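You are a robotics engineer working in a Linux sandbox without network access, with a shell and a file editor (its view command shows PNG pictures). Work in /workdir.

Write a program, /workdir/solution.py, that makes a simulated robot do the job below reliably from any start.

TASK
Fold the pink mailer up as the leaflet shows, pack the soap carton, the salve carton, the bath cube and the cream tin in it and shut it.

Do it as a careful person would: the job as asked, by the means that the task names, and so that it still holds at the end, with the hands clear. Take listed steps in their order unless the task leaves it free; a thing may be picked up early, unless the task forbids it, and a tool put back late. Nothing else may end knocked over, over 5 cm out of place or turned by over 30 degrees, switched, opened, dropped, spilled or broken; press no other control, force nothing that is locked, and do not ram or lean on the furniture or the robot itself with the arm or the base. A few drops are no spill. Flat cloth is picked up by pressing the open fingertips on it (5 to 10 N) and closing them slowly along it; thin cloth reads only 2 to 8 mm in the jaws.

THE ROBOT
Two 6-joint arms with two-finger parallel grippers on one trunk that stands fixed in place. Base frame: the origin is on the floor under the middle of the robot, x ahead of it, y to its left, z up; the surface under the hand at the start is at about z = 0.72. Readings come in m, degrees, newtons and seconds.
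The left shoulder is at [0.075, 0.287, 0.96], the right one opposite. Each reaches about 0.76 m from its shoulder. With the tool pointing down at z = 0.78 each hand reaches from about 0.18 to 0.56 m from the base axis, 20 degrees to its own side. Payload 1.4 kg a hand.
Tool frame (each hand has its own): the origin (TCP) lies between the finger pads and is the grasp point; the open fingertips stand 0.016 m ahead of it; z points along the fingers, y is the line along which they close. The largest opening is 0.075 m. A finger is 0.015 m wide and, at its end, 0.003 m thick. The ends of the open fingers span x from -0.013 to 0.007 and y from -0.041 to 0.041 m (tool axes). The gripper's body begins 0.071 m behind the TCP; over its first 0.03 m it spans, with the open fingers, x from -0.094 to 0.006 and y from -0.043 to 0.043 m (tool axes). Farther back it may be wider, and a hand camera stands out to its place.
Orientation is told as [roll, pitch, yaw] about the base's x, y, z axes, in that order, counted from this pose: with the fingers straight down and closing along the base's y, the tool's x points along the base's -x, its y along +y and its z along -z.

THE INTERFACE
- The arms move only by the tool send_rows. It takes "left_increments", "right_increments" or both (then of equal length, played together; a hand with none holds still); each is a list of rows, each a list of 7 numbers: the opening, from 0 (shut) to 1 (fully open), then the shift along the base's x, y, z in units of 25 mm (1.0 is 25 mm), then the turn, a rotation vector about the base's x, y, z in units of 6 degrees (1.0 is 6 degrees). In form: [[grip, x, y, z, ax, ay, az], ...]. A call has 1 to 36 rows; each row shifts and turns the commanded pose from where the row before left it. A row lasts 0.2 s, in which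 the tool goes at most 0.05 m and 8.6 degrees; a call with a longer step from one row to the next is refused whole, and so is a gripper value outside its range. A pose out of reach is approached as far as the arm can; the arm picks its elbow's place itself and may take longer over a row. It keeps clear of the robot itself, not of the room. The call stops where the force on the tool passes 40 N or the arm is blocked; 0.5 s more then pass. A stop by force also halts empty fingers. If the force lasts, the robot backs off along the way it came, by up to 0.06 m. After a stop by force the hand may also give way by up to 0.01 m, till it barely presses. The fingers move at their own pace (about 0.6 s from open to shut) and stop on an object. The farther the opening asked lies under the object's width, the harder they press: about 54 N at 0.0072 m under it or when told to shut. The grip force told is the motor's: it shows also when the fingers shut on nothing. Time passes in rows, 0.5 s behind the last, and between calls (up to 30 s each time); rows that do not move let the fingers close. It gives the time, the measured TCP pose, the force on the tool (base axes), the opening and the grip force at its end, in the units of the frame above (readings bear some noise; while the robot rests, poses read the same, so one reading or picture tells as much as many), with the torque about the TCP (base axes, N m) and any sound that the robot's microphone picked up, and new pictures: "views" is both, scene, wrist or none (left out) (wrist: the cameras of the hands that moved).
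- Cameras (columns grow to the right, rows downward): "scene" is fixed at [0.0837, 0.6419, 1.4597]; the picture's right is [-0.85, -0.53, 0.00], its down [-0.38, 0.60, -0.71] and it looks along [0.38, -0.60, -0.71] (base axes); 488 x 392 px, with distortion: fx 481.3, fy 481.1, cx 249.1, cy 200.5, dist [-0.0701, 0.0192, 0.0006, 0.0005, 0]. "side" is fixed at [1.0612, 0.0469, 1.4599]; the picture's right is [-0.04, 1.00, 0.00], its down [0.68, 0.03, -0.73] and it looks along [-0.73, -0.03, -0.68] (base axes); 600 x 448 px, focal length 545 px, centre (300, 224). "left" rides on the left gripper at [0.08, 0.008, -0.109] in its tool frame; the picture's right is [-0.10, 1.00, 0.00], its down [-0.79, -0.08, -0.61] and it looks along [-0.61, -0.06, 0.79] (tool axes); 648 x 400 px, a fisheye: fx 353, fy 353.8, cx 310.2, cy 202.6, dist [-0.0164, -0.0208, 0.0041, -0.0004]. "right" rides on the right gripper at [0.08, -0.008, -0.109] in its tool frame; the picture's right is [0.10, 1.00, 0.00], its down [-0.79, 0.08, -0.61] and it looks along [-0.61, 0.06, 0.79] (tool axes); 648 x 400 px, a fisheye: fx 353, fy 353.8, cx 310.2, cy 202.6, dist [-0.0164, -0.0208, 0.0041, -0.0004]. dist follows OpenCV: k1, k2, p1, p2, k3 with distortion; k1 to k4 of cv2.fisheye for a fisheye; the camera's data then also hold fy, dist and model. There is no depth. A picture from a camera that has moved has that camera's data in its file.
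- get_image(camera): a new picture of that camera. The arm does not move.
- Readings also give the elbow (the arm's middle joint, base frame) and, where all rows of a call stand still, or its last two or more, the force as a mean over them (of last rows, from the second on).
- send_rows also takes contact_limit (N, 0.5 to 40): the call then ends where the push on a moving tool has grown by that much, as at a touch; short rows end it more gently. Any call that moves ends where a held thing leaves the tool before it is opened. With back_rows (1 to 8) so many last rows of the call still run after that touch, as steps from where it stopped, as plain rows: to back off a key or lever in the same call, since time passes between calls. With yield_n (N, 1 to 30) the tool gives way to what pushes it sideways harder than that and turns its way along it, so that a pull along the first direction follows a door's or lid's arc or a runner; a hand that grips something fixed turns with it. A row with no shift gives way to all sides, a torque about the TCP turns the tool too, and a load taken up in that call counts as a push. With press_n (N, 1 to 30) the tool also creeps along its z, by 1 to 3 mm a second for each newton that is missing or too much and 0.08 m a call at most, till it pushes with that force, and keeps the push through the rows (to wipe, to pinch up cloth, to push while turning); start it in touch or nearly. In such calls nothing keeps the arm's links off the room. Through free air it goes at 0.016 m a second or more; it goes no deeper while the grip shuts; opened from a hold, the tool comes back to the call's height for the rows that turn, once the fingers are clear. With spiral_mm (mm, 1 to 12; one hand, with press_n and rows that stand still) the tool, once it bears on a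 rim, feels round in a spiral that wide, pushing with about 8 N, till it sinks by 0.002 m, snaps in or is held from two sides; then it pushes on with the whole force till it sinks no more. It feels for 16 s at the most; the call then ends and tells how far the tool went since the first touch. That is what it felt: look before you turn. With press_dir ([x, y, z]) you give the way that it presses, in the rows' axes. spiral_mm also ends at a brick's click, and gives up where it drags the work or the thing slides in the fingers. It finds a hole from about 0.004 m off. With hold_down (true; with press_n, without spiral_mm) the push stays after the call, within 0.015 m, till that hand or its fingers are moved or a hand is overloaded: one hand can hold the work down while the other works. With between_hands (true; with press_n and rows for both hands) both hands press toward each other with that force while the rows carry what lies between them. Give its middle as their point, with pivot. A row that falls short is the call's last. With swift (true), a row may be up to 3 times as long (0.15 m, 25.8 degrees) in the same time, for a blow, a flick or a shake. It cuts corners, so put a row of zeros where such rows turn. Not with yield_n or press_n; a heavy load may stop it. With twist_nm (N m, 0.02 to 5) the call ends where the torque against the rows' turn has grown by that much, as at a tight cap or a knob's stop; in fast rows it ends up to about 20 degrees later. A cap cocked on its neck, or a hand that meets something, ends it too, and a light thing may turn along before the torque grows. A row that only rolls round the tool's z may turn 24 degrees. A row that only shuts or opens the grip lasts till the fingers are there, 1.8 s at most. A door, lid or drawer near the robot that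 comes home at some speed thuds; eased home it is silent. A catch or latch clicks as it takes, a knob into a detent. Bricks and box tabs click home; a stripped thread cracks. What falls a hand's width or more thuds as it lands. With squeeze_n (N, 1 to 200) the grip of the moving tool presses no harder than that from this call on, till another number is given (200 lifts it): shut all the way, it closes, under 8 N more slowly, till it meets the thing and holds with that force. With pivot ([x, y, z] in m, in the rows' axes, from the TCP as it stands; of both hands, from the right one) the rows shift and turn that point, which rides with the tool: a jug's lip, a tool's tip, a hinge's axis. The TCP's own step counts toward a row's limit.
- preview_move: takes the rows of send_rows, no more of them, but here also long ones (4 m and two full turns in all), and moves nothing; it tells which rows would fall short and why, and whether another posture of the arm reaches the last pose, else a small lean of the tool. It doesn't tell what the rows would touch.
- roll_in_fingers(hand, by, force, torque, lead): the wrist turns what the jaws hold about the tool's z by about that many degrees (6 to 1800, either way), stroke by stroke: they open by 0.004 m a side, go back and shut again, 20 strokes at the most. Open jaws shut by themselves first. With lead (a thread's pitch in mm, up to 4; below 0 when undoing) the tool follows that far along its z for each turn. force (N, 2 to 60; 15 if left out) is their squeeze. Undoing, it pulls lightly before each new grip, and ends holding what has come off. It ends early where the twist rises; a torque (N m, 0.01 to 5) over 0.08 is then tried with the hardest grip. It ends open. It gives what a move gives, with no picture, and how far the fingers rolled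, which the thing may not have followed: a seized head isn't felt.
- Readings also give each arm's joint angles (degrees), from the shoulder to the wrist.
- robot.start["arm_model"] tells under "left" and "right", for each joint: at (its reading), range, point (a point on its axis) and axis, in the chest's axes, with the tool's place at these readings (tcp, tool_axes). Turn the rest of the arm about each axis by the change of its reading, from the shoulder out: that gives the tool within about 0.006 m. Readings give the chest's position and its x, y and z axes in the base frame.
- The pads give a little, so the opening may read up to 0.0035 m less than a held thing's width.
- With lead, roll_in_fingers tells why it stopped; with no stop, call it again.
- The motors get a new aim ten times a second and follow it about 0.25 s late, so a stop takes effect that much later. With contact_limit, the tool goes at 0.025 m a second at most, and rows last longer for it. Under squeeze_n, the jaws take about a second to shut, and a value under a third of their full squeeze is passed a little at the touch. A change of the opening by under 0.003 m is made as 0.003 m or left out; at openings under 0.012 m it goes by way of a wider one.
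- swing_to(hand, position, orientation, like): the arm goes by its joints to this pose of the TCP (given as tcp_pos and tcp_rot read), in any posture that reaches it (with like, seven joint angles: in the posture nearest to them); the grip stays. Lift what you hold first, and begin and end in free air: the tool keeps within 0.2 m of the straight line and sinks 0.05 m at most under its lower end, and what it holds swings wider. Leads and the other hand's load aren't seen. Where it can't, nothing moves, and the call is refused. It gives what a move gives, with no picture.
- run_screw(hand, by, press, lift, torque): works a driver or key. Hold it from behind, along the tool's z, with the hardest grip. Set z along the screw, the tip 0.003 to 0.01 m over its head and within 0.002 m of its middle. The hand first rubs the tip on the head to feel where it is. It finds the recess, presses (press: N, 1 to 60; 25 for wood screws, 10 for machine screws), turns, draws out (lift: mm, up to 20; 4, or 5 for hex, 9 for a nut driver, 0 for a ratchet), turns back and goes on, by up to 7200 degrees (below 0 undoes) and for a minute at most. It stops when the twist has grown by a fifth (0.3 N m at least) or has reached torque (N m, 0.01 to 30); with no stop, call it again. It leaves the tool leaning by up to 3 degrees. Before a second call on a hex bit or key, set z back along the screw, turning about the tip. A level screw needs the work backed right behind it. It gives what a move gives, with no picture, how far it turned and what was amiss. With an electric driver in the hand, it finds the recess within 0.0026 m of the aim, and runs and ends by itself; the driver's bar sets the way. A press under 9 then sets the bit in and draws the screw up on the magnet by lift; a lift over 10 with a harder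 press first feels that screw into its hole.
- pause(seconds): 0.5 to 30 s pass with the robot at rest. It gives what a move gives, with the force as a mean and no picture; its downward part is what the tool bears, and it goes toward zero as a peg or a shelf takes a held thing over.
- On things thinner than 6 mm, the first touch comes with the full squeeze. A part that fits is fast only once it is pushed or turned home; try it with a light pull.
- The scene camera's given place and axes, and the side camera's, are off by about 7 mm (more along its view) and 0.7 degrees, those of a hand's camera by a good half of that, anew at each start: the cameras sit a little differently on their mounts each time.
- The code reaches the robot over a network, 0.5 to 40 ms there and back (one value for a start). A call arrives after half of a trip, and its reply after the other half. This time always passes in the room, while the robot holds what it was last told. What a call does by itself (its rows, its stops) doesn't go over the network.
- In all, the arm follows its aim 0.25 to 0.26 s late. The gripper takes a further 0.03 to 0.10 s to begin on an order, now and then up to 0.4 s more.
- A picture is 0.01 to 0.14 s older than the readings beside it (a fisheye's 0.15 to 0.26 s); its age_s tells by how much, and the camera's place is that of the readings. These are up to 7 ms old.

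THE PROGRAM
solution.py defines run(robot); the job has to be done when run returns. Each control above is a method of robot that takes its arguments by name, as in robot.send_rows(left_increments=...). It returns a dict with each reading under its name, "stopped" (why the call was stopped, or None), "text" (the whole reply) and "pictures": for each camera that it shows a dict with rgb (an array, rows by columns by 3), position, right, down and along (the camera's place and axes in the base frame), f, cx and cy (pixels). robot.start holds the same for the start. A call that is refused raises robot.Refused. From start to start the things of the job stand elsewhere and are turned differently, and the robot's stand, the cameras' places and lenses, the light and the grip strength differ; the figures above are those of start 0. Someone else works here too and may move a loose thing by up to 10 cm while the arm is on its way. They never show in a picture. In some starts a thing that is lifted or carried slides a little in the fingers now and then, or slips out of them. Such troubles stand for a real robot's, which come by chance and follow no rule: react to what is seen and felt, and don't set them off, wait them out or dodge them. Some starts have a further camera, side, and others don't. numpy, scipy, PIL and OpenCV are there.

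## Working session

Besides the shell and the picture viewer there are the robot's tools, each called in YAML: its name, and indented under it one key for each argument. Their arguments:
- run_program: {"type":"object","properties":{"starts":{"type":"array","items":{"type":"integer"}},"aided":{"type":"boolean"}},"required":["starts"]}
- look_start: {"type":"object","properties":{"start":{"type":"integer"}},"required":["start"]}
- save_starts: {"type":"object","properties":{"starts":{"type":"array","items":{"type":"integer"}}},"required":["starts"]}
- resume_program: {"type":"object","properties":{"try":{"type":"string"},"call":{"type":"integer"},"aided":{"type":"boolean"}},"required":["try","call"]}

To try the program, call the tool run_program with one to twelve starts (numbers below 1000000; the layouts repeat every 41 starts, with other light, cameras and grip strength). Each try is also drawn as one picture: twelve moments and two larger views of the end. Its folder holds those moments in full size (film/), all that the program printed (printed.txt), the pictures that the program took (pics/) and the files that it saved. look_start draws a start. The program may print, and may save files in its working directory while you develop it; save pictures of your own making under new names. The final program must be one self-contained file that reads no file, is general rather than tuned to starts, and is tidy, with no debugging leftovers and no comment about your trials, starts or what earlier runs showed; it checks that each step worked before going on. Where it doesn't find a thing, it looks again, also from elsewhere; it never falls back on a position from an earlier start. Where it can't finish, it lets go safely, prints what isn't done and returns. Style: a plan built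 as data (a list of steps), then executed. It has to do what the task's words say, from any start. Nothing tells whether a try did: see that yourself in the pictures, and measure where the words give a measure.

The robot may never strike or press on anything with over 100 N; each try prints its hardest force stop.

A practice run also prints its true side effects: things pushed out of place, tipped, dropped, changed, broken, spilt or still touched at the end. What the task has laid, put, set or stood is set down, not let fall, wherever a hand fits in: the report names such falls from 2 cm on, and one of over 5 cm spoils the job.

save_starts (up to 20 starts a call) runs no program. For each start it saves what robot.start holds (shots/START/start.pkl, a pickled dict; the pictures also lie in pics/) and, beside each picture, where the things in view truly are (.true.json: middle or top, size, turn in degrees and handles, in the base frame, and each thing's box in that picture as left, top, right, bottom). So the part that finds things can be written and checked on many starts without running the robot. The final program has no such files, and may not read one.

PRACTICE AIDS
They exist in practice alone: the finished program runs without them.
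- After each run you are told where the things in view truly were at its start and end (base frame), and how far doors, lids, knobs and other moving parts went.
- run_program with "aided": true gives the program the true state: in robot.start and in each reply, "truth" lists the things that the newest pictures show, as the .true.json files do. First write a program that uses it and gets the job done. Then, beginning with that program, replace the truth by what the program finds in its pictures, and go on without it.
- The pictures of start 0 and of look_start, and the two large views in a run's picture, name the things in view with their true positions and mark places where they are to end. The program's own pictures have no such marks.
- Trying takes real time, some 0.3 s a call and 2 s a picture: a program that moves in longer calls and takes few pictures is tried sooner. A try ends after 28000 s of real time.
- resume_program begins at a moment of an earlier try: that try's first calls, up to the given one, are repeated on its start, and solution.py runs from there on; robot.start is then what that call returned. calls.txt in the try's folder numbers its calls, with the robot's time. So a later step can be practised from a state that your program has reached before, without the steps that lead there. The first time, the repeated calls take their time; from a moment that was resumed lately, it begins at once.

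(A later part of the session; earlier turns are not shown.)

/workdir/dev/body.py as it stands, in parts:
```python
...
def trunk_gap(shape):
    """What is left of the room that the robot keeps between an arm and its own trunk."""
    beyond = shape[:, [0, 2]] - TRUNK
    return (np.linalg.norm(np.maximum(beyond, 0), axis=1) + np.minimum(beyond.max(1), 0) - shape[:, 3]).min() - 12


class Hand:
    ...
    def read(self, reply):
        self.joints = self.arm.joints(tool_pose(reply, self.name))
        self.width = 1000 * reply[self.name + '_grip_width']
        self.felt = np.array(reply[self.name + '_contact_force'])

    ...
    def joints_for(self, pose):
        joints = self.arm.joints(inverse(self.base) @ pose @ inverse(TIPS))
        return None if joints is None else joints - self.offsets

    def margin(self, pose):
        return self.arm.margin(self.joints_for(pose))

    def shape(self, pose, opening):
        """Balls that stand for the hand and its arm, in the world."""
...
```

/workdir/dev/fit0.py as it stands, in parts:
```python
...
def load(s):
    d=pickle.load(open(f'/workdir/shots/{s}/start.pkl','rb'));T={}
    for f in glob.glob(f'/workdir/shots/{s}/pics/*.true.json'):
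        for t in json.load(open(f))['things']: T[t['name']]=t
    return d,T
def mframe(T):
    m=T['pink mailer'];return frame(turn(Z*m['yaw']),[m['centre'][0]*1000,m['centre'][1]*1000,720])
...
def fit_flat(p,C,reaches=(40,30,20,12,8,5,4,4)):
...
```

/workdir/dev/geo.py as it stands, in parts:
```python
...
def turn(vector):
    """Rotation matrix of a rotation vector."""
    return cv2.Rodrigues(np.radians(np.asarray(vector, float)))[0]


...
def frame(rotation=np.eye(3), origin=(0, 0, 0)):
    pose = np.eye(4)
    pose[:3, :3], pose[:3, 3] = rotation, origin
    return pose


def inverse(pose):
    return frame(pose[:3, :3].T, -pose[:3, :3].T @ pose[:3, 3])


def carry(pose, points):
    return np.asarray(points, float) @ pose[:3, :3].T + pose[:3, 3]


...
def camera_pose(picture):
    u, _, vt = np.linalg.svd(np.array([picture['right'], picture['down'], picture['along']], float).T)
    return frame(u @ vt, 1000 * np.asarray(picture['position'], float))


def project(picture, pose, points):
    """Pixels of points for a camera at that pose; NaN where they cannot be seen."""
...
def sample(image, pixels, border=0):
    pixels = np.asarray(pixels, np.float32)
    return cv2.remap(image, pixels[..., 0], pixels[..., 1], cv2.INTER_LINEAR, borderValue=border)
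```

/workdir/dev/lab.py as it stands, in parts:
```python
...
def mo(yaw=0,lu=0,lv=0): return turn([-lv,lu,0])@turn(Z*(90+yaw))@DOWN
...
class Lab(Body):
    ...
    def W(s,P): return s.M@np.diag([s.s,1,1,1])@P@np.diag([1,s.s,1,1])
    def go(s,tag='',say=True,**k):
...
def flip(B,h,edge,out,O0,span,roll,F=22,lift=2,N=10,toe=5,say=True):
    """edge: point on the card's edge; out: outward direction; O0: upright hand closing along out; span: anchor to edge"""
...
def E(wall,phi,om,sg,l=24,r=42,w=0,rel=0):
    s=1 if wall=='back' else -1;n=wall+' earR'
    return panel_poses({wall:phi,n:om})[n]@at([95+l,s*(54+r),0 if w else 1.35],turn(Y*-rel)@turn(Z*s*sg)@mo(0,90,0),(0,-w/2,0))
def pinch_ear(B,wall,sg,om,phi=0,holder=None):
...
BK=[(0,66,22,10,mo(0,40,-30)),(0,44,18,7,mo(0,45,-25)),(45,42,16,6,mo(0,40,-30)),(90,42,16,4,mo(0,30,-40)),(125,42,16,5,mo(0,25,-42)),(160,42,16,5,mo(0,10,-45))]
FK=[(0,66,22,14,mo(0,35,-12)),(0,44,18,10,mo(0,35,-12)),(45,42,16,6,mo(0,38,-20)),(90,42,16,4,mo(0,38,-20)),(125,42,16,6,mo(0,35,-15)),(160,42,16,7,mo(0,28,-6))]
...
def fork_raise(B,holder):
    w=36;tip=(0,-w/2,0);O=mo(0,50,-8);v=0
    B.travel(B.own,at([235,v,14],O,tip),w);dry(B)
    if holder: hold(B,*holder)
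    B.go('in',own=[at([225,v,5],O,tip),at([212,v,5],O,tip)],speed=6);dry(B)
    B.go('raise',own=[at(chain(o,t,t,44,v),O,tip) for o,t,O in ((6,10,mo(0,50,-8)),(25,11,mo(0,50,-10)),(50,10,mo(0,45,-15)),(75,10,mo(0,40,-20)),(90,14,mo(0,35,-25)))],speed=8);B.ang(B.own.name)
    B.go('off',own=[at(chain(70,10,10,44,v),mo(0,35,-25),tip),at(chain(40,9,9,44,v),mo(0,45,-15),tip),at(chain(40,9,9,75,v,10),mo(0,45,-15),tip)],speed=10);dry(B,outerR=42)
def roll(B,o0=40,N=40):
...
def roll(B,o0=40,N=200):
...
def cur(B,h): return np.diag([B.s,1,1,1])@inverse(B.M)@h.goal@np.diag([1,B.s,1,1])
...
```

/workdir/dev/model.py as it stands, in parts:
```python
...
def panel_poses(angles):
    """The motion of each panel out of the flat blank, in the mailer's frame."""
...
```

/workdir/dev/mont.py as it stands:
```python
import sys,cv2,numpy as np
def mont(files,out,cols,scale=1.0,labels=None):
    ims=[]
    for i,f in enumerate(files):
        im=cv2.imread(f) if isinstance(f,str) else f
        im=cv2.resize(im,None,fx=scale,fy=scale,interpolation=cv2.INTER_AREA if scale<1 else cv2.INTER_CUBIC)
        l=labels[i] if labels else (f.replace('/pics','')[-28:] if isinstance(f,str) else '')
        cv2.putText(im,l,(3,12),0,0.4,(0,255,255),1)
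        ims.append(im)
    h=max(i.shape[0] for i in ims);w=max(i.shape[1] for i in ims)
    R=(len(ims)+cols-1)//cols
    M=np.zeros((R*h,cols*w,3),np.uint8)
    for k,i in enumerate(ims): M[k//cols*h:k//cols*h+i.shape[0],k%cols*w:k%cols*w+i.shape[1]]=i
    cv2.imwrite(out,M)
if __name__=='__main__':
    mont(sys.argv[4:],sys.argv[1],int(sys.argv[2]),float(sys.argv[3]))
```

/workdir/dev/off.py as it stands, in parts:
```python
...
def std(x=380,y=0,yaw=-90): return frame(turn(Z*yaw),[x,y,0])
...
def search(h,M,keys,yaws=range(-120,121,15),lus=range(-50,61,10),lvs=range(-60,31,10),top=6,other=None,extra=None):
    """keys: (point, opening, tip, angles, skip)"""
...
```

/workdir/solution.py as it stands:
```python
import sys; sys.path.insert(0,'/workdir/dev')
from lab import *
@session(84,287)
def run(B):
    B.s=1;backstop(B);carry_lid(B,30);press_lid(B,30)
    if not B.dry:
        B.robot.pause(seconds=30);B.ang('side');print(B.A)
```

```bash
cd /workdir/runs; python3 - <<'E'
import re,glob
r='085';seq=[]
while True:
    d=glob.glob(r+'_start37')[0];s=open(d+'/solution.py').read();seq.append((d,s))
    m=re.search(r'session\((\d+),(\d+)',s) or re.search(r"resume=\('(\d+)_start37',(\d+)",s)
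    if not m: break
    r='%03d'%int(m.group(1))
for d,s in seq[::-1]:
    print('#####',d);print('\n'.join(s.split('\n')[2:]).strip()[:1500])
E
```

```text
##### 047_start37
SG=28
def E(phi,om,l=24,r=42,w=0,sg=SG,rel=0): return panel_poses({'back':phi,'back earR':om})['back earR']@at([95+l,54+r,0 if w else 1.35],turn(Y*-rel)@turn(Z*sg)@mo(0,90,0),(0,-w/2,0))
def run(robot):
    B=Lab(robot);B.s=-1
    HO=mo(0,-25,0)
    drag2(B,355,-20,-72)
    B.travel(B.oth,at([-30,0,30],HO),0)
    B.go('hold',oth=[at([-30,0,3],HO),(None,None,[0,0,-10])],speed=8)
    flip(B,B.own,[145,76,0],X,mo(0),60,22)
    B.clear('flipped',**({'back earL':17} if B.dry else {}))
    w=36;tip=(0,-w/2,0);O=turn(Z*10)@mo(0,52,0)
    B.travel(B.own,at([160,88,14],O,tip),w);B.clear()
    B.go('in',own=[at([150,87,5.5],O,tip),at([135,85,5.5],O,tip)],speed=6);B.ang('left');B.clear()
    for om,rel,sg in ((30,15,12),(45,10,16),(66,4,SG)):
        B.go('up',own=[E(0,om,38,36,w,sg,rel)],speed=6,say=False);B.clear(om,**({'back earL':om} if B.dry else {}))
    B.ang('left')
    B.go('deep',own=[E(0,66,w=w)],speed=6);B.ang('left')
    B.go('shut',own=[(E(0,66,w=w*.75),w*.75),(E(0,66,w=w*.5),w*.5),(E(0,66,w=w*.25),w*.25),(E(0,66),0)],wait=3);B.ang('left','side')
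    B.go(oth=[(None,None,[0,0,0]),at([-50,0,40],HO),at([-170,-20,90],HO)],say=False);B.clear()
    for phi,om,F in ((15,55,1),(30,48,1),(60,28,0),(90,0,-1),(110,-15,-3),(125,-24,-4),(140,-30,-5)):
        B.go(f'crank {phi}',own=[(E(phi,om),None,[0,0,F])],speed=6,say=phi in (30,90,140));B.clear(phi,**({'back earL':om,'back':phi} if B.dry else {}))
        if phi in (30,90,125,140): B.ang('side')
    B.save()
##### 050_start37
SG=28
def E(phi,om,l=24,r=42,w=0,sg=SG,rel=0): return panel_poses({'back':phi,'back earR':om})['back earR']@at([95+l,54+r,0 if w else 1.35],turn(Y*-rel)@turn(Z*sg)@mo(0,90,0),(0,-w/2,0))
def run(robot):
    B=Lab(robot,resume=('047_start37',6));B.s=-1
    HO=mo(0,-25,0)
    B.go('hold',oth=[(None,None,[0,0,0]),at([-60,0,15],HO),at([-60,0,3],HO),(None,None,[0,0,-10])],speed=12)
    flip(B,B.own,[145,76,0],X,mo(0),64,29)
    B.clear('flipped',**({'back earL':17} if B.dry else {}))
    w=36;tip=(0,-w/2,0);O=turn(Z*10)@mo(0,52,0)
    B.travel(B.own,at([160,88,14],O,tip),w);B.clear()
    B.go('in',own=[at([150,87,5.5],O,tip),at([135,85,5.5],O,tip)],speed=6);B.ang('left');B.clear()
    for om,rel,sg in ((30,15,12),(45,10,16),(66,4,SG)):
        B.go('up',own=[E(0,om,38,36,w,sg,rel)],speed=6,say=False);B.clear(om,**({'back earL':om} if B.dry else {}))
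    B.ang('left')
    B.go('deep',own=[E(0,66,w=w)],speed=6);B.ang('left')
    B.go('shut',own=[(E(0,66,w=w*.75),w*.75),(E(0,66,w=w*.5),w*.5),(E(0,66,w=w*.25),w*.25),(E(0,66),0)],wait=3);B.ang('left','side')
    B.go(oth=[(None,None,[0,0,0]),at([-50,0,40],HO),at([-170,-20,90],HO)],say=False);B.clear()
    for phi,om,F in ((15,55,1),(30,48,1),(60,28,0),(90,0,-1),(110,-15,-3),(125,-24,-4),(140,-30,-5)):
        B.go(f'crank {phi}',own=[(E(phi,om),None,[0,0,F])],speed=6,say=phi in (30,90,140));B.clear(phi,**({'back earL':om,'back':phi} if B.dry else {}))
        if phi in (30,90,125,140): B.ang('side')
    B.save()
##### 051_start37
def run(robot):
    B=Lab(robot,resume=('050_start37',39));B.s=-1
    B.M=B.M@frame(origin=[1.3,-7.5,0]);B.A['back']=138
    def P(phi,d=0,lv=8,u=-30,r=44): return at(carry(panel_poses({'back':phi})['back'],[u,54+r,-d]),mo(-90,-10,lv))
    B.travel(B.oth,P(138,25),0);B.clear()
    B.go('on',oth=[P(138,1),(P(140),None,[0,0,-4])],speed=6,wait=1);B.clear()
    T=B.at(B.own)
    B.go('let',own=[(None,20),(None,None,[0,0,0]),T@frame(origin=-Z*50)],speed=10);B.clear();B.ang('left')
    for phi,F in ((146,10),(150,20),(155,30)):
        B.go(f'press {F}',oth=[(P(phi),None,[0,0,-F])],speed=6,wait=2);B.ang('left');B.clear(phi,**({'back':phi} if B.dry else {}))
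    B.go('up',oth=[(P(145),None,[0,0,-4]),(P(130),None,[0,0,0]),at([-40,70,45],mo(-90,-15,0))],speed=8,wait=1);B.ang('left');B.clear(phi,**({'back':105} if B.dry else {}))
    B.go('off',oth=[at([-70,130,45],mo(-90,-25,-10)),at([-200,110,70],mo(-60,-30,-10))],speed=12,wait=3);B.ang('left','side');B.clear()
    B.save()
##### 052_start37
def run(robot):
    B=Lab(robot,resume=('051_start37',54));B.s=1
    B.M=frame(turn(Z*-74),[295,-37,0])
    drag3(B,385,0,-90);dry(B)
    B.travel(B.oth,at([-200,-20,70],mo(-60,-20,0)),0)
    flip(B,B.own,[70,-112,0],-Y,mo(90),64,26);dry(B,front=14)
    O=mo(90,12,-22);w=36;tip=(0,w/2,0);u=76;e=-112
    B.travel(B.own,at([u,e-12,20],O,tip),w)
    hold(B,[-70,14,3],mo(-90,-32,-15),11);dry(B)
    B.go(own=[at([u,e-8,7],O,tip),(at([u,e+3,7],O,tip),None,[0,1,0])],say=False,speed=8);dry(B)
    arc=lambda a,r:at([u,-54-r*math.cos(math.radians(a)),1.5+r*math.sin(math.radians(a))],O,tip)
    F=lambda a,n=2:[0,n*math.sin(math.radians(a)),n*math.cos(math.radians(a))]
    B.go('130',own=[(arc(a,r),None,F(a)) for a,r in ((25,54),(45,52),(65,48),(90,46),(110,46),(122,46))],speed=6);B.ang('right');dry(B,front=124)
    B.go(oth=[(None,None,[0,0,0]),at([-85,18,12],mo(-90,-30,-15)),at([-175,15,40],mo(-90,-30,-15))],say=False);dry(B)
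    B.go('150',own=[(arc(132,46),None,[0,1,-3]),(arc(142,46),None,[0,3,-8]),(arc(150,46),None,[0,5,-20])],speed=5,wait=2);B.ang('right');dry(B,front=150)
    B.go(own=[(arc(140,48),None,[0,0,0]),arc(110,50),arc(90,52),arc(70,64)],say=False,speed=6);B.ang('right','side',adopt=True);dry(B,front=85)
    B.save()
##### 054_start37
def run(robot):
    B=Lab(robot,resume=('052_start37',59));B.s=1
    drag3(B,372,-55,-60,F=9);dry(B)
    B.travel(B.oth,at([-200,10,100],mo(-75,-15,0)),0);B.travel(B.own,at([120,-76,40],mo(0)),75)
    ph=B.A['front'];P=panel_poses({'front':ph})['front']
    B.save()
    flip(B,B.own,[145,-76,0],X,mo(0),64,29);dry(B,front_earR=15)
    pinch_ear(B,'front',43,60,ph,([-55,-15,3],mo(-90,-25,-10),8))
    B.go(oth=[(None,None,[0,0,0]),at([-70,-15,20],mo(-90,-25,-10)),at([-200,10,100],mo(-75,-15,0))],say=False)
    for phi,om,F in ((30,42,0),(60,30,0),(75,15,0),(90,-8,-1),(105,-25,-3),(120,-30,-4),(142,-36,-5)):
        B.go(f'crank {phi}',own=[(E('front',phi,om,43),None,[0,0,F])],speed=6,say=phi in (30,90,142));dry(B,phi,front=phi,front_earR=om)
    B.ang('right','side')
    B.go('back',own=[(E('front',120,-30,43),None,[0,0,-2]),E('front',105,-25,43),(E('front',90,-8,43),None,[0,0,0])],speed=8)
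    B.go('let',own=[(None,24),(None,24),B.at(B.own)@frame(origin=-Z*50)],speed=10);B.ang('right','side',adopt=True)
    B.save()
##### 055_start37
def run(robot):
    B=Lab(robot,resume=('054_start37',95));B.s=1
    B.A['front']=72
    hold(B,[-135,0,3],mo(-60,-20,-10),16);dry(B)
    O=mo(0,20,-50)
    p=sweep(B,'back',[(0,66,22,10,mo(0,35,-35)),(0,44,18,7,mo(0,35,-35)),(45,42,16,6,mo(0,30,-40)),(90,42,16,4,O),(125,42,16,5,O),(160,42,16,5,mo(0,10,-45))])
    B.go(own=[(p[-2][0],None,[0,0,0]),p[-3][0],frame(origin=[25,0,0])@p[-3][0],frame(origin=[55,-10,30])@p[-3][0]],say=False,speed=12);dry(B,back_earR=88);B.ang('right',adopt=True)
    p=sweep(B,'front',[(0,44,22,16,mo(0,15,-25)),(0,42,18,8,mo(0,15,-25)),(45,42,16,6,mo(0,15,-22)),(90,42,16,4,mo(0,15,-15)),(125,42,16,6,mo(0,8,-10)),(160,42,16,7,mo(0,0,-8))])
    B.go(own=[(p[-2][0],None,[0,0,0]),p[-3][0],frame(origin=[25,0,0])@p[-3][0],frame(origin=[45,0,30])@p[-3][0]],say=False,speed=12);B.ang('right','side');dry(B,front_earR=88)
    B.save()
##### 056_start37
def run(robot):
    B=Lab(robot,resume=('055_start37',109));B.s=1
    B.A.update(front=68,back=73)
    unhold(B);drag3(B,378,10,-92,F=9);dry(B);B.travel(B.oth,at([-140,-10,40],mo(-60,-20,-10)),0)
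    flip(B,B.own,[222.3,-28,0],X,mo(0),67,28);dry(B,topR=9,innerR=9)
    w=36;tip=(0,-w/2,0);O=mo(0,50,-8);v=0
    B.travel(B.own,at([235,v,14],O,tip),w);B.ang('right');dry(B)
    hold(B,[-140,-10,3],mo(-60,-20,-10),10)
    B.go('in',own=[at([225,v,6],O,tip),at([208,v,6],O,tip)],speed=6);dry(B)
    for o,t,O in ((3,12,mo(0,50,-8)),(25,11,mo(0,50,-10)),(50,10,mo(0,45,-15)),(75,10,mo(0,40,-20)),(90,14,mo(0,35,-25))):
        B.go(f'o{o}',own=[at(chain(o,t,t,44,v),O,tip)],speed=8,say=o>20);dry(B,o,outerR=o,topR=t,innerR=t)
        if o>20: B.ang('right')
    B.go('off',own=[at(chain(70,10,10,44,v),O,tip),at(chain(40,9,9,44,v),mo(0,45,-15),tip),at(chain(40,9,9,75,v,10),mo(0,45,-15),tip)],speed=10);B.ang('right','side',adopt=True);dry(B,outerR=48)
    B.save()
##### 061_start37
@session(56,116)
def run(B):
    B.s=-1;B.A.update(front=68,back=73)
    drag3(B,420,0,-90)
    hold(B,[-140,0,3],mo(-60,-20,-10),14);dry(B)
    ears(B)
    unhold(B);B.ang('side',adopt=True)
    B.s=1
    flip(B,B.own,[222.3,-26,0],X,mo(0),58.5,35);dry(B,topR=2,innerR=14)
    fork_raise(B,([-55,0,3],mo(-30,-22,-15),10))
    unhold(B,(0,0,70));B.ang('right','left','side',adopt=True)
##### 070_start37
@session(61,135)
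def run(B):
    for B.s in (-1,1):
        flip(B,B.own,[222.3,-26,0],X,mo(0),58.5,35,say=False);B.ang(B.own.name,adopt=True);dry(B,topR=2,innerR=14)
    fork_raise(B,([-55,0,3],mo(-20,-15,-24),10));B.ang('right');unhold(B,(0,0,70))
    gather(B);roll(B,36);ungather(B)
    B.s=-1;B.ang('right',adopt=True);clasp(B)
    fork_raise(B,None);B.ang('left');roll(B)
    unclasp(B);B.ang('side','left','right',adopt=True)
##### 071_start37
@session(70,164)
def run(B):
    B.s=1;B.A.update(front=89,back=90)
    roll(B,36);ungather(B)
    B.s=-1;B.ang('right',adopt=True);clasp(B)
    fork_raise(B,None);B.ang('left');roll(B)
    unclasp(B);B.ang('side','left','right',adopt=True)
##### 073_start37
@session(71,167)
def run(B):
    B.s=1;v=-18;O=mo(0,0,-22);g=lambda:print(B.reply['right_grasp_force'])
    B.go('shut',own=[(at([92,v,8],O),18,[0,0,-1]),(at([95,v,8.5],mo(0,3,-22)),0,[0,0,0])],wait=5,speed=1.5,squeeze_n=12);B.ang('right');g()
    if B.own.width>11:
        B.go('ease',own=[(at([95,v,8.6],O),B.own.width+3)],wait=1)
        B.go('hard',own=[(at([95,v,8.7],O),0)],wait=4,squeeze_n=200);B.ang('right');g()
    B.go('ease',own=[(at([95,v,9],O),13)],wait=2);B.ang('right')
    B.go('light',own=[(at([95,v,8.7],O),0)],wait=5,squeeze_n=7);B.ang('right');g()
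    for f in (8,14,20):
        r=B.go(f'f{f}',own=[(at([95.5,v,7.5-f/10],O),0,[0,0,-f])],wait=2);B.ang('right');g()
    B.go('open',own=[(at([95,v,6],O),0,[0,0,0]),(at([95,v,6.5],O),12),(at([95,v,7.5],O),24)],wait=2,squeeze_n=200);B.ang('right')
##### 074_start37
@session(73,184)
def run(B):
    B.s=1;seat(B);ungather(B)
    B.s=-1;B.ang('right',adopt=True);clasp(B)
    fork_raise(B,None);roll(B)
    unclasp(B);B.ang('side','left','right',adopt=True)
##### 075_start37
@session(74,215)
def run(B):
    B.s=1;B.A.update(front=89,back=89);T={t['name']:t for t in B.log[0]['truth']}
    for h in (B.right,B.left): B.move({h:[(p,None) for p in B.find_way(h,natural(h,[330,-h.side*230,130]),h.opening,Mailer(B.M,B.A).points())]},speed=40)
    for n in PACK: pack(B,n,T[n])
    B.ang('side',adopt=True)
##### 076_start37
@session(75,227)
def run(B):
    B.s=-1;lid_hold(B);B.ang('side')
    B.s=1;crease_tuck(B)
    B.go(oth=[LID(5)@MIR(at([65,54,94],mo(90,68,0)))],speed=5);dry(B,lid=5)
    crease_wing(B)
    B.s=-1;lid_drop(B);crease_wing(B);wing_off(B)
    B.s=1;wing_off(B)
##### 084_start37
@session(76,230)
def run(B):
    B.s=1;crease_wing(B,0);pinch_wing(B,0);B.ang('side',adopt=True)
    B.s=-1;lid_drop(B);B.ang('side',adopt=True);crease_wing(B,0);pinch_wing(B,0)
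    if not B.dry and B.own.width<3.5: raise Trouble('missed')
    B.s=1;wing_off(B,0)
    B.s=-1;B.go('tip',own=[LID(17)@at([66,54-3,108],mo(90,72,0))],speed=5);dry(B,lid=15);B.ang('side',adopt=True)
    B.s=1;tuck_in(B)
    B.s=-1;wing_off(B,15);B.go(own=[frame(origin=[50,0,20])@cur(B,B.own)],say=False)
    B.s=1;carry_lid(B)
##### 085_start37
@session(84,287)
def run(B):
    B.s=1;backstop(B);carry_lid(B,30);press_lid(B,30)
    if not B.dry:
        B.robot.pause(seconds=30);B.ang('side');print(B.A)
```

View /workdir/start0/pics/000_scene.png

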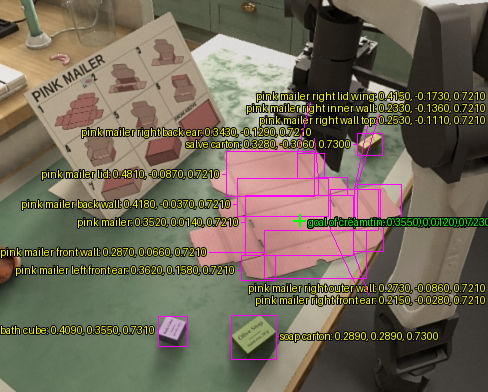

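View /workdir/start0/pics/000_side.png

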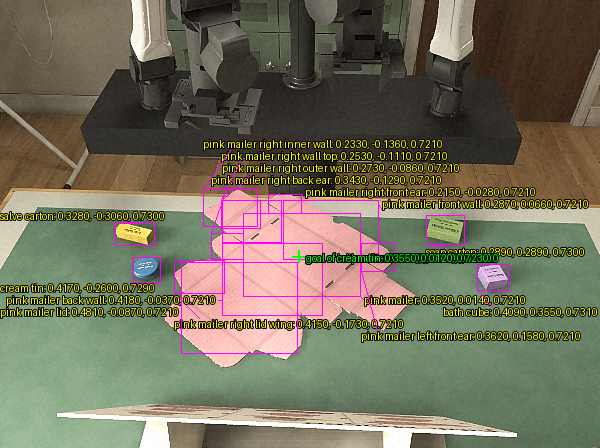

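```bash
cd /workdir/dev; cat > maps.py <<'E'
from off import *
import lab
class Rec(Lab):
    def __init__(s):
        Lab.__init__(s,None);s.M=std(400,0,-90);s.rec=[];s.cur={}
        for h in s.hands.values(): h.goal=s.M@at([0,0,300],mo(0))
    def move(s,paths,**k):
        for h,p in paths.items():
            for w in p:
                w=(w if isinstance(w,tuple) else (w,))+(None,None)
                if w[0] is not None: h.goal=w[0]
                if w[1] is not None: h.opening=w[1]
                if w[0] is not None: s.rec.append((h.name,inverse(s.M)@h.goal,h.opening))
            h.width=h.opening;h.joints=h.joints_for(h.goal) if h.joints_for(h.goal) is not None else h.joints
        s.reply=dict(left_grasp_force=0,right_grasp_force=0);return {}
    def travel(s,h,pose,w=None): s.move({h:[(s.W(pose),w)]})
    def clear(s,*a,**k): pass
    def at(s,h): return cur(s,h)
def rec(f,s=1):
    B=Rec();B.s=s;B.A.update(front=68,back=72);f(B);return B.rec
def slack1(r,M,floor=-99):
    v=(99,'')
    for i,(n,T,w) in enumerate(r):
        h=L if n=='left' else R;P=M@T;m=h.margin(P)
        v=min(v,(m,f'{n[0]}{i}j'))
        if v[0]<floor or m<-50: break
        if P[0,3]<420: v=min(v,(trunk_gap(h.shape(P,w))/2,f'{n[0]}{i}t'))
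    return v
def show(r,xs=range(340,521,30),ys=range(-120,121,30),yaws=range(-130,-49,10),thr=4):
    for x in xs:
        o=[]
        for y in ys:
            v=[(slack1(r,std(x,y,a),0),a) for a in yaws];b=max(v);ok=[a for s,a in v if s[0]>=thr]
            o.append(f'{b[0][0]:3.0f}@{-b[1]:<3d}'+(f'({-ok[-1]}-{-ok[0]})' if ok else '').ljust(9) if b[0][0]>0 else '   .'.ljust(16))
        print(x,''.join(o))
def back(B):
    flip(B,B.own,[145,76,0],X,mo(0),64,29,say=False);pinch_ear(B,'back',28,66)
    B.go(own=[E('back',p,o,28) for p,o in ((15,55),(30,48),(60,28),(90,0),(110,-15),(125,-24),(140,-30))])
def front(B):
    flip(B,B.own,[145,-76,0],X,mo(0),64,29,say=False);pinch_ear(B,'front',43,60)
    B.go(own=[E('front',p,o,43) for p,o in ((30,42),(60,30),(75,15),(90,-8),(105,-25),(120,-30),(142,-36))])
def chainflip(B): flip(B,B.own,[222.3,-26,0],X,mo(0),58.5,35,say=False)
def ears_(B):
    for wall,K in (('back',BK),('front',FK)):
        s=1 if wall=='back' else -1;n=wall+' earR'
        B.go(own=[(at(carry(panel_poses({wall:B.A[wall],n:om})[n],[95+l,s*(54+r),-d]),O),0) for om,l,r,d,O in K])
def side(B):
    fork_raise(B,None);roll(B)
if __name__=='__main__':
    print('   ',''.join(f'{y:<16d}' for y in range(-120,121,30)))
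    for f in (back,front,chainflip,ears_,side):
        print(f.__name__);show(rec(f))
E
time python3 maps.py | grep -v '^0$'; python3 - <<'E'
from fit0 import *
print([ (s,'side' in load(s)[0]['pictures']) for s in range(40) if 'side' not in load(s)[0]['pictures']])
print({round(load(s)[1]['pink mailer']['centre'][2],3) for s in range(40)})
E
```

```text
    -120            -90             -60             -30             0               30              60              90              120             
back
340   0@120           3@110           8@110(110-110)  8@110(100-110) 11@100(100-110)  9@110(100-110)  2@120            .               .            
370   7@120(120-120)  6@120(120-120) 13@110(110-120) 13@110(110-120) 10@120(110-130)  7@130(120-130)  3@130            .               .            
400  12@120(120-130) 12@120(120-130) 12@120(110-130)  9@130(110-130)  6@130(130-130)  1@130            .               .               .            
430  11@130(120-130) 11@130(120-130)  7@130(130-130)  2@130            .               .               .               .               .            
460   5@130(130-130)  1@130            .               .               .               .               .               .               .            
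490    .               .               .               .               .               .               .               .               .            
520    .               .               .               .               .               .               .               .               .            
front
340   4@50 (50-50)    5@50 (50-50)    6@50 (50-50)    7@50 (50-50)    7@50 (50-50)    5@50 (50-50)    2@50             .               .            
370   7@60 (60-60)    9@60 (60-60)    9@60 (60-60)    6@60 (60-60)    2@60             .               .               .               .            
400   9@70 (70-70)    6@70 (70-70)    3@60            4@60 (60-60)    3@60             .               .               .               .            
430   5@70 (70-70)    6@70 (70-70)    2@70             .               .               .               .               .               .            
460   1@80             .              1@70             .               .               .               .               .               .            
490   1@80             .               .               .               .               .               .               .               .            
520    .               .               .               .               .               .               .               .               .            
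chainflip
340  42@50 (50-100)  41@50 (50-100)  40@50 (50-100)  39@50 (50-100)  37@50 (50-100)  35@50 (50-100)  32@50 (50-100)  29@60 (50-100)  23@50 (50-100) 
370  41@60 (50-110)  41@60 (50-110)  40@60 (50-110)  39@60 (50-110)  38@60 (50-110)  36@60 (50-110)  33@60 (50-110)  25@60 (50-110)  14@60 (60-110) 
400  41@70 (50-120)  41@70 (50-120)  41@70 (50-120)  40@70 (50-120)  37@70 (50-120)  31@70 (50-120)  26@60 (50-120)  18@60 (60-120)    .            
430  42@80 (50-130)  42@80 (50-130)  39@80 (50-130)  34@70 (50-130)  33@70 (60-130)  26@70 (60-130)  17@70 (60-130)   2@80             .            
460  39@90 (60-130)  36@80 (60-130)  34@80 (60-130)  29@80 (60-130)  25@70 (70-130)  17@70 (70-130)   1@90             .               .            
490  33@90 (70-130)  30@80 (70-130)  28@80 (70-130)  21@80 (70-130)  13@80 (70-130)    .               .               .               .            
520  26@90 (80-130)  21@90 (80-130)  16@80 (80-130)   6@90 (90-100)    .               .               .               .               .            
ears_
340  30@60 (50-80)   30@60 (50-80)   30@50 (50-80)   30@50 (50-80)   30@50 (50-80)   30@50 (50-80)   30@50 (50-80)   30@60 (50-80)   30@60 (50-80)  
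370  30@60 (50-80)   30@60 (50-80)   30@60 (50-80)   30@60 (50-80)   30@60 (50-80)   30@60 (50-80)   30@60 (50-80)   30@60 (60-80)   30@60 (60-80)  
400  30@70 (60-90)   30@70 (60-90)   30@60 (60-90)   30@60 (60-90)   30@60 (60-90)   30@60 (60-90)   30@60 (60-90)   30@70 (60-90)   30@70 (60-90)  
430  30@70 (70-100)  30@70 (70-100)  30@70 (70-100)  30@70 (70-100)  30@70 (60-100)  30@70 (70-100)  30@70 (70-100)  30@70 (70-100)  30@70 (70-100) 
460  30@80 (70-110)  30@80 (70-110)  30@80 (70-110)  30@80 (70-110)  30@80 (70-110)  30@80 (70-110)  30@80 (70-110)  30@80 (70-110)  30@80 (70-110) 
490  32@80 (80-120)  37@80 (80-120)  40@80 (80-120)  41@80 (80-120)  42@80 (80-120)  44@80 (80-120)  43@80 (80-120)  41@80 (80-120)  36@80 (80-120) 
520  40@90 (90-130)  42@90 (80-130)  43@90 (80-130)  45@90 (80-130)  47@90 (80-130)  49@90 (80-130)  50@90 (80-130)  44@90 (80-130)  36@90 (80-130) 
side
340  12@80 (70-80)   14@70 (70-80)   20@70 (70-80)   23@70 (70-80)   23@70 (60-80)   23@70 (60-80)   23@70 (60-80)   23@70 (60-80)   25@60 (60-80)  
370  19@80 (80-90)   26@80 (70-90)   27@80 (70-90)   27@80 (70-90)   27@80 (70-90)   30@70 (70-90)   30@70 (70-90)   30@70 (70-90)   30@70 (70-90)  
400  30@90 (80-100)  30@90 (80-100)  30@90 (80-100)  30@80 (70-100)  30@80 (70-100)  30@80 (70-100)  30@80 (70-100)  30@70 (70-100)  30@70 (70-100) 
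430  29@90 (80-110)  30@90 (80-110)  30@90 (80-110)  30@90 (80-110)  30@80 (80-110)  30@80 (70-110)  30@80 (70-110)  30@80 (70-110)  30@80 (70-110) 
460  30@100(90-120)  32@90 (90-120)  37@90 (80-120)  37@90 (80-120)  37@90 (80-120)  38@90 (80-120)  38@90 (80-120)  39@90 (80-120)  40@90 (80-120) 
490  37@100(90-130)  37@100(90-130)  37@100(90-130)  38@100(90-130)  38@100(80-130)  39@100(80-130)  41@100(80-130)  43@100(80-130)  40@90 (80-130) 
520  37@110(90-130)  38@110(90-130)  39@110(90-130)  40@110(90-130)  39@110(90-130)  40@110(90-130)  41@100(90-130)  40@100(90-130)  28@100(90-130) 
[]
{0.721}
real	0m8.429s
user	0m8.298s
sys	0m0.168s
```

```bash
cd /workdir/dev; cat > /tmp/t.py <<'E'
from maps import *
print(R.arm.limits.T, R.arm.zero)
# what limits the fixed cranks
for f,P in ((front,(378,-60,-61)),(front,(430,-100,-71)),(back,(370,-45,-113)),(back,(410,-80,-122))):
    M=std(*P);print(f.__name__,P)
    for i,(n,T,w) in enumerate(rec(f)):
        j=R.joints_for(M@T)
        if i in (0,1,8) or i>=11: print('  ',i,j.round(0),round(R.margin(M@T)),round(trunk_gap(R.shape(M@T,w))))
E
python3 - < /tmp/t.py
```

```text
[[-148.  -88.    2.  -88.    2. -118.]
 [ 173.  118.  175.   88.  178.  118.]] [  0.   -0.   13.8 -13.8  90.    0. ]
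front (378, -60, -61)
   0 [ 19.  37. 108.  36.  88. -10.] 52 61
   1 [ 19.  40. 109.  32.  88. -10.] 56 61
   8 [ 31.  40. 110.  30. 112.   2.] 58 61
   11 [ 19.  34. 107.  38.  90. -10.] 50 61
   12 [ -8.  61.  83.  66.  45. -39.] 22 61
   13 [ -6.  61.  85.  62.  45. -38.] 26 61
   14 [ -4.  60.  88.  59.  44. -35.] 29 61
   15 [ -5.  42. 113.  33.  42. -29.] 40 61
   16 [ -3.  29. 134.   5.  47. -17.] 41 61
   17 [  1.  21. 153. -28.  53.  -6.] 22 36
   18 [ -1.  26. 154. -32.  49.  -5.] 21 29
   19 [ -2.  27. 153. -32.  49.  -6.] 22 31
   20 [ -2.  27. 152. -31.  48.  -7.] 23 33
   21 [ -3.  28. 152. -31.  48.  -8.] 23 35
   22 [ -4.  29. 151. -30.  47.  -8.] 24 36
   23 [ -3.  38. 118.  24.  50.  -2.] 48 61
   24 [-1. 55. 87. 58. 56. 13.] 30 61
   25 [-3. 62. 80. 66. 53. 27.] 22 61
   26 [-7. 58. 92. 57. 50. 53.] 31 61
   27 [ -6.  50. 102.  49.  52.  79.] 39 61
   28 [-3. 52. 94. 58. 58. 92.] 26 61
   29 [  2.  61.  75.  78.  66. 109.] 9 61
front (430, -100, -71)
   0 [ 11.  40. 102.  38.  88.  -8.] 50 61
   1 [ 11.  43. 103.  35.  88.  -8.] 53 61
   8 [ 23.  44. 103.  34. 112.   4.] 54 61
   11 [ 12.  37. 102.  41.  90.  -7.] 47 61
   12 [-14.  62.  81.  64.  44. -35.] 24 61
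   13 [-13.  62.  83.  61.  43. -34.] 27 61
   14 [-11.  60.  86.  58.  42. -31.] 30 61
   15 [-11.  43. 111.  30.  42. -24.] 40 61
   16 [ -9.  30. 132.   2.  48. -11.] 43 61
   17 [ -5.  23. 151. -30.  55.  -1.] 24 51
   18 [ -6.  27. 151. -35.  52.   0.] 24 44
   19 [ -7.  28. 151. -35.  51.  -1.] 24 45
   20 [ -7.  29. 150. -34.  51.  -2.] 25 47
   21 [ -8.  29. 150. -34.  50.  -2.] 25 48
   22 [ -9.  30. 149. -34.  50.  -3.] 26 49
   23 [ -9.  39. 116.  22.  50.   3.] 48 61
   24 [-8. 57. 84. 58. 55. 16.] 30 61
   25 [-10.  63.  77.  66.  52.  31.] 22 61
   26 [-13.  58.  90.  56.  48.  57.] 32 61
   27 [-13.  51. 100.  47.  51.  83.] 35 61
   28 [-9. 53. 91. 58. 57. 96.] 22 61
   29 [ -5.  64.  69.  80.  65. 112.] 6 61
back (370, -45, -113)
   0 [ 15.  39. 103.  36.  88.  38.] 52 61
   1 [ 15.  42. 104.  32.  88.  38.] 56 61
   8 [ 23.  57.  77.  62. 105.  48.] 26 61
   11 [ 15.  38. 101.  41.  90.  38.] 47 61
   12 [-11.  45. 116.  16.  38.   4.] 36 61
   13 [ -9.  47. 116.  13.  38.   6.] 36 61
   14 [ -7.  47. 116.   9.  38.  10.] 36 61
   15 [ -4.  48. 106.  25.  44.  14.] 42 61
   16 [-0. 52. 92. 43. 51. 14.] 45 61
   17 [ 5. 62. 70. 66. 61. 18.] 22 61
   18 [ 4. 65. 68. 64. 58. 16.] 24 61
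   19 [ 4. 65. 69. 64. 58. 16.] 24 61
   20 [ 3. 65. 70. 64. 58. 15.] 24 61
   21 [ 3. 65. 70. 63. 58. 15.] 25 61
   22 [ 3. 65. 71. 63. 58. 14.] 25 61
   23 [ 2. 48. 97. 37. 55. 11.] 51 61
   24 [  2.  36. 117.  14.  55.   8.] 53 61
   25 [  1.  27. 144. -26.  49.  -9.] 31 61
   26 [ -1.  29. 149. -33.  35. -49.] 26 61
   27 [  2.  26. 151. -28.  37. -76.] 24 61
   28 [  6.  23. 156. -31.  44. -89.] 19 61
   29 [ 13.  25. 163. -46.  55. -96.] 12 49
back (410, -80, -122)
   0 [  8.  40. 101.  37.  88.  40.] 51 61
   1 [  8.  43. 102.  33.  88.  40.] 55 61
   8 [ 16.  59.  73.  64. 105.  50.] 24 61
   11 [ 8. 39. 99. 42. 90. 40.] 46 61
   12 [-17.  45. 117.  12.  38.   8.] 36 61
   13 [-15.  46. 117.   8.  38.  11.] 36 61
   14 [-13.  46. 118.   5.  39.  15.] 37 61
   15 [-11.  47. 107.  22.  44.  18.] 42 61
   16 [-7. 52. 93. 41. 51. 17.] 47 61
   17 [-2. 63. 69. 66. 60. 21.] 22 61
   18 [-3. 65. 68. 63. 57. 19.] 25 61
   19 [-3. 65. 68. 63. 57. 18.] 25 61
   20 [-3. 65. 69. 63. 57. 18.] 25 61
   21 [-4. 65. 70. 62. 57. 17.] 26 61
   22 [-4. 65. 70. 62. 58. 17.] 26 61
   23 [-5. 48. 97. 35. 55. 14.] 53 61
   24 [ -4.  36. 117.  12.  56.  11.] 54 61
   25 [ -4.  27. 144. -29.  51.  -5.] 31 61
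   26 [ -6.  30. 150. -39.  37. -44.] 25 61
   27 [ -3.  27. 152. -33.  39. -71.] 23 61
   28 [  1.  24. 156. -35.  47. -84.] 19 61
   29 [  8.  26. 162. -49.  58. -91.] 13 58
```

```bash
cd /workdir; python3 dev/mont.py /tmp/a.png 4 0.75 $(for s in 24 14 31 30 9 13 15 34 39 5 20 27; do ls shots/$s/pics/*scene.png; done); python3 - <<'E'
import sys;sys.path.insert(0,'dev')
from fit0 import *
for s in range(40):
    d,T=load(s);f=lambda n:'%4d %4d %4d'%(T[n]['centre'][0]*1000,T[n]['centre'][1]*1000,T[n]['yaw']) if n in T else ' '*14
    print('%2d'%s,*[f(n)+' |' for n in ('pink mailer','soap carton','bath cube','salve carton','cream tin')])
print([k for k in T if not k.startswith('pink')]);print(T['soap carton']);print([k for k in d]);print({k:v for k,v in d['pictures']['left'].items() if k!='rgb'})
E
```

```text
 0  352   14 -128 |  289  289 -107 |  409  355  -76 |  328 -306 -106 |  417 -260  -75 |
 1  411  108  -66 |  356  364  -94 |  449  401  -98 |  358 -276 -113 |  442 -233  -75 |
 2  351  -20 -103 |  295  247  -81 |  399  290  -84 |  320 -340  -90 |  435 -328  -97 |
 3  449  122  -95 |  391  396 -108 |  456  406  -93 |  347 -232  -91 |  476 -248 -112 |
 4  450   28  -94 |  372  350  -73 |  449  340  -96 |  362 -332  -71 |  438 -304  -70 |
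 5  445   12  -55 |  414  303  -86 |  497  337  -71 |  397 -268  -78 |  521 -277  -77 |
 6  365    1 -103 |  292  287  -97 |  417  288  -98 |  301 -329  -85 |  390 -329 -105 |
 7  474  115  -64 |  397  420 -113 |  515  434  -96 |  392 -218  -79 |  526 -190 -105 |
 8  404  -17  -58 |  334  333  -88 |  453  346 -101 |  365 -279  -74 |  484 -315 -108 |
 9  476   50  -71 |  402  414  -78 |  515  401 -109 |  422 -249 -111 |  530 -235  -97 |
10  376   42 -102 |  310  365  -88 |  395  403  -96 |  317 -282 -102 |  404 -231  -82 |
11  382  -51  -71 |  296  251  -67 |  407  289  -86 |  306 -380  -92 |  417 -340  -71 |
12  452  -45 -134 |  397  222  -66 |  496  255  -84 |  431 -346  -79 |  515 -387 -104 |
13  468   18 -120 |  482  367  -86 |  547  392  -83 |  476 -241  -54 |  554 -264  -85 |
14  309  187 -117 |  329  464  -97 |  411  458 -108 |  314 -183  -59 |  390 -192  -78 |
15  461 -124  -56 |  408  273  -72 |  502  289  -88 |  402 -324 -110 |  529 -369 -100 |
16  399  -24  -79 |  383  334  -68 |  458  349  -79 |  352 -287  -87 |  453 -301  -87 |
17  448  -36  -86 |  354  265  -82 |  466  294  -97 |  373 -376  -79 |  441 -343 -105 |
18  397   50 -119 |  378  358  -66 |  452  382  -86 |  375 -199  -91 |  466 -254 -100 |
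19  420   94 -100 |  343  308 -110 |  470  330  -90 |  367 -285  -81 |  465 -279  -96 |
20  375    2 -124 |  381  292  -94 |  443  348  -85 |  369 -259 -100 |  485 -312  -59 |
21  355  126  -77 |  339  471  -81 |  405  453  -88 |  296 -173 -111 |  433 -211 -101 |
22  421  138  -89 |  361  393  -98 |  470  399  -90 |  348 -261  -68 |  478 -216 -108 |
23  418  115 -122 |  331  340  -93 |  458  389  -91 |  361 -270  -89 |  474 -254 -115 |
24  267   30  -66 |  255  352  -65 |  343  391 -112 |  257 -205 -112 |  370 -261 -101 |
25  392  -62  -83 |  328  246  -96 |  405  307  -88 |  304 -304 -108 |  391 -337 -113 |
26  345   96 -128 |  313  362  -81 |  396  396  -83 |  298 -210 -104 |  401 -256  -91 |
27  446   93  -76 |  382  442 -120 |  500  445 -119 |  431 -223  -66 |  508 -192 -120 |
28  348    4 -143 |  289  207  -85 |  414  246  -87 |  317 -398  -68 |  401 -398  -94 |
29  349  -56  -68 |  290  313  -77 |  397  344  -79 |  293 -323  -99 |  410 -317 -100 |
30  328  -77  -56 |  317  258  -96 |  414  289  -82 |  295 -348  -77 |  402 -334  -90 |
31  324   22  -75 |  287  310  -95 |  350  295  -97 |  256 -383  -92 |  359 -342 -103 |
32  348  119 -103 |  328  407 -121 |  414  454  -94 |  328 -189  -76 |  429 -204  -85 |
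33  369   64 -101 |  339  364 -107 |  420  330  -90 |  331 -264  -58 |  405 -280  -81 |
34  447   29 -117 |  422  410  -80 |  502  405  -79 |  424 -246  -72 |  521 -237 -115 |
35  364  185 -116 |  323  445  -76 |  394  445  -90 |  311 -194 -123 |  424 -171 -117 |
36  393   -2 -104 |  340  325  -70 |  444  350  -82 |  344 -314 -108 |  478 -275  -73 |
37  366  -18  -85 |  311  261  -88 |  396  298  -88 |  319 -340  -75 |  391 -326  -92 |
38  421  -86  -63 |  391  264 -111 |  458  235  -89 |  342 -422  -60 |  455 -380  -82 |
39  444   26  -50 |  384  348  -96 |  506  397  -94 |  401 -278  -63 |  490 -246  -96 |
['soap carton', 'salve carton', 'bath cube', 'cream tin']
{'name': 'soap carton', 'centre': [0.384, 0.348, 0.73], 'size': [0.062, 0.042, 0.02], 'yaw': -96.0, 'tilt': 0, 'foot_top_z': [0.72, 0.74], 'box': [388, 69, 455, 116]}
['stopped', 'text', 't', 'left_tcp_pos', 'left_tcp_rot', 'left_contact_force', 'left_wrist_torque', 'left_grip_width', 'left_grasp_force', 'left_joint angles', 'left_elbow', 'right_tcp_pos', 'right_tcp_rot', 'right_contact_force', 'right_wrist_torque', 'right_grip_width', 'right_grasp_force', 'right_joint angles', 'right_elbow', 'chest position', 'chest axes', 'pictures', 'arm_model']
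{'position': array([0.2457, 0.2307, 1.0821]), 'right': array([ 0.0972,  0.9952, -0.0062]), 'down': array([ 0.7883, -0.0732,  0.611 ]), 'along': array([ 0.6076, -0.0644, -0.7916]), 'f': 353.0, 'cx': 310.2, 'cy': 202.6, 'fy': 353.8, 'dist': array([-0.0164, -0.0208,  0.0041, -0.0004]), 'model': 'fisheye', 'age_s': 0.182}
```

View /tmp/a.png

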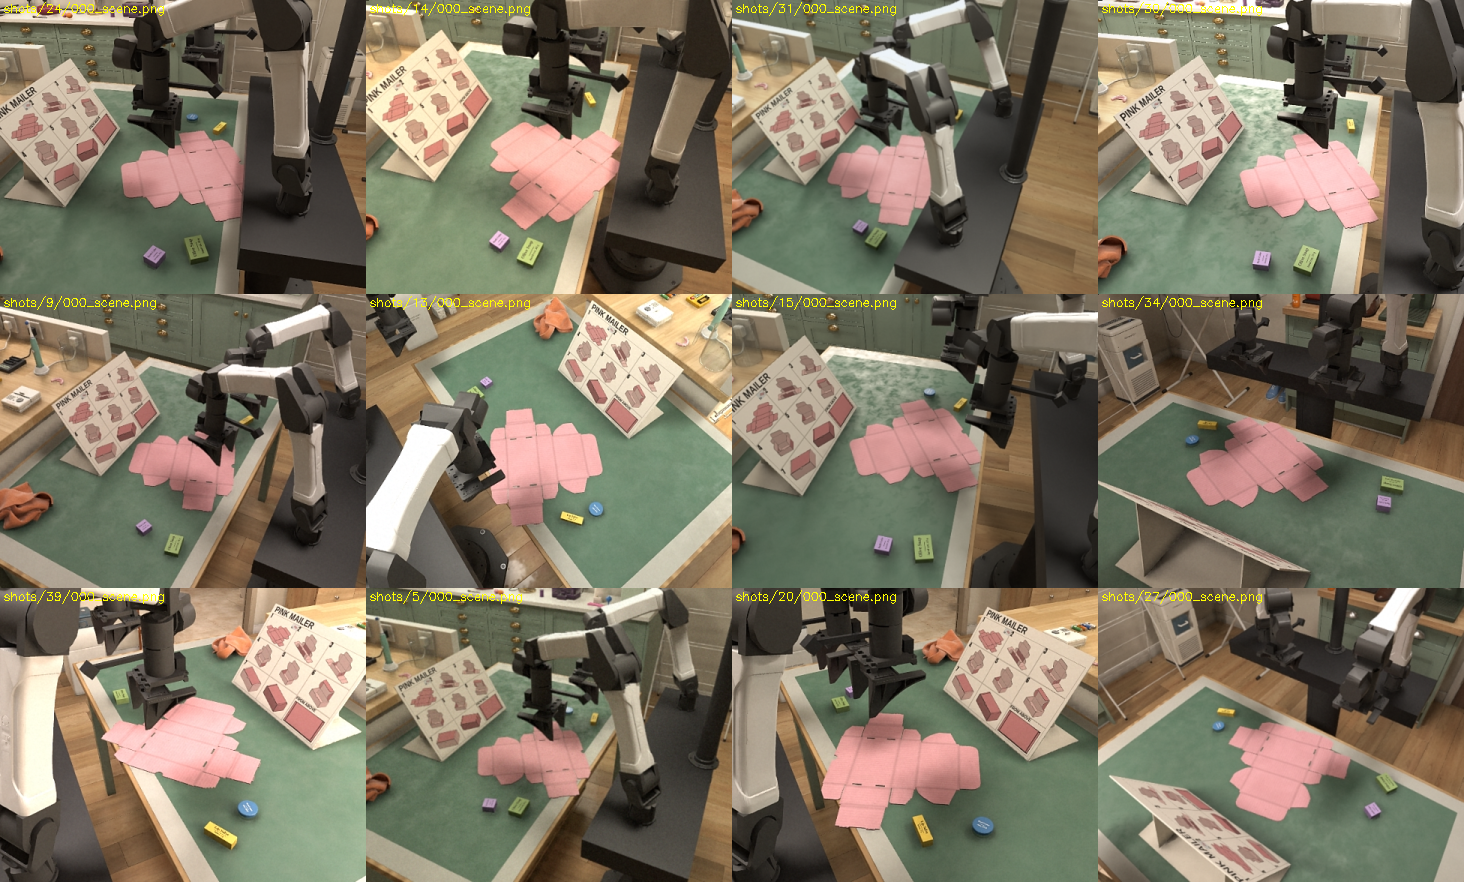

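```bash
cd /workdir/dev; cat > /tmp/t.py <<'E'
from fit0 import *
np.set_printoptions(precision=2,suppress=True,linewidth=170)
S={};im=np.full((700,900,3),255,np.uint8)
col=dict(pink=(180,100,255),mat=(0,120,0),soap=(0,200,120),bath=(200,50,160),salve=(0,190,230),cream=(255,100,0))
for s in range(40):
    d,T=load(s);M=mframe(T)
    for c,p in d['pictures'].items():
        C=camera_pose(p);f=p['rgb'].astype(np.float32);L=np.log(f+6);ab=np.dstack([L[...,0]-L[...,1],L[...,2]-L[...,1],f.max(-1)])
        if c in('left','right'):
            C1,n,e=fit_flat(p,inverse(M)@C)
            if n>100 and e<.6: C=M@C1
        def med(P):
            v=sample(ab,project(p,C,P)[None],(np.nan,)*3)[0];v=v[~np.isnan(v).any(1)];v=v[v[:,2]>80]
            return np.median(v,0) if len(v)>len(P)*.3 else None
        g=lambda a,b:np.stack(np.meshgrid(np.linspace(-a,a,9),np.linspace(-b,b,9),[0]),-1).reshape(-1,3)
        o={'pink':med(carry(M,g(80,90)+[0,60,2])),'mat':med(np.r_[carry(M,g(30,30)+[190,170,0]),carry(M,g(30,30)+[-190,170,0])])}
        for n in ('soap carton','salve carton','bath cube','cream tin'):
            if n in T:
                t=T[n];z=1000*np.array(t['size']);o[n.split()[0]]=med(carry(frame(turn(Z*t['yaw']),1000*np.array(t['centre'])),g(z[0]*.35,z[1]*.35)+[0,0,z[2]/2]))
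        for k,v in o.items():
            if v is not None:
                S.setdefault(k,[]).append(v);cv2.circle(im,(int(400+v[0]*450),int(200-v[1]*350)),3 if c in('left','right') else 2,col[k],-1 if c in('left','right') else 1)
for k,v in S.items(): print(k,len(v),np.percentile(v,[3,50,97],axis=0).T.ravel())
cv2.line(im,(400,0),(400,700),0);cv2.line(im,(0,200),(900,200),0);cv2.imwrite('/tmp/a.png',im)
E
python3 - < /tmp/t.py; cd ..; python3 dev/mont.py /tmp/b.png 3 0.75 $(for s in 13 20 39; do ls shots/$s/pics/*left.png shots/$s/pics/*right.png shots/$s/pics/*side.png; done)
```

```text
pink 160 [  0.19   0.31   0.38  -0.06  -0.02   0.04 185.48 222.28 254.72]
mat 152 [ -0.23  -0.16  -0.07  -0.25  -0.19  -0.13  92.39 113.3  156.4 ]
soap 152 [ -0.17  -0.1   -0.04  -0.54  -0.47  -0.34 111.08 152.07 196.64]
salve 137 [ -0.12   0.13   0.21  -0.89  -0.66  -0.16 106.74 205.08 254.1 ]
bath 153 [  0.02   0.18   0.25  -0.04   0.21   0.27 122.56 180.52 228.24]
cream 136 [ -0.37  -0.21   0.03  -0.08   0.16   0.25 102.64 163.86 251.64]
```

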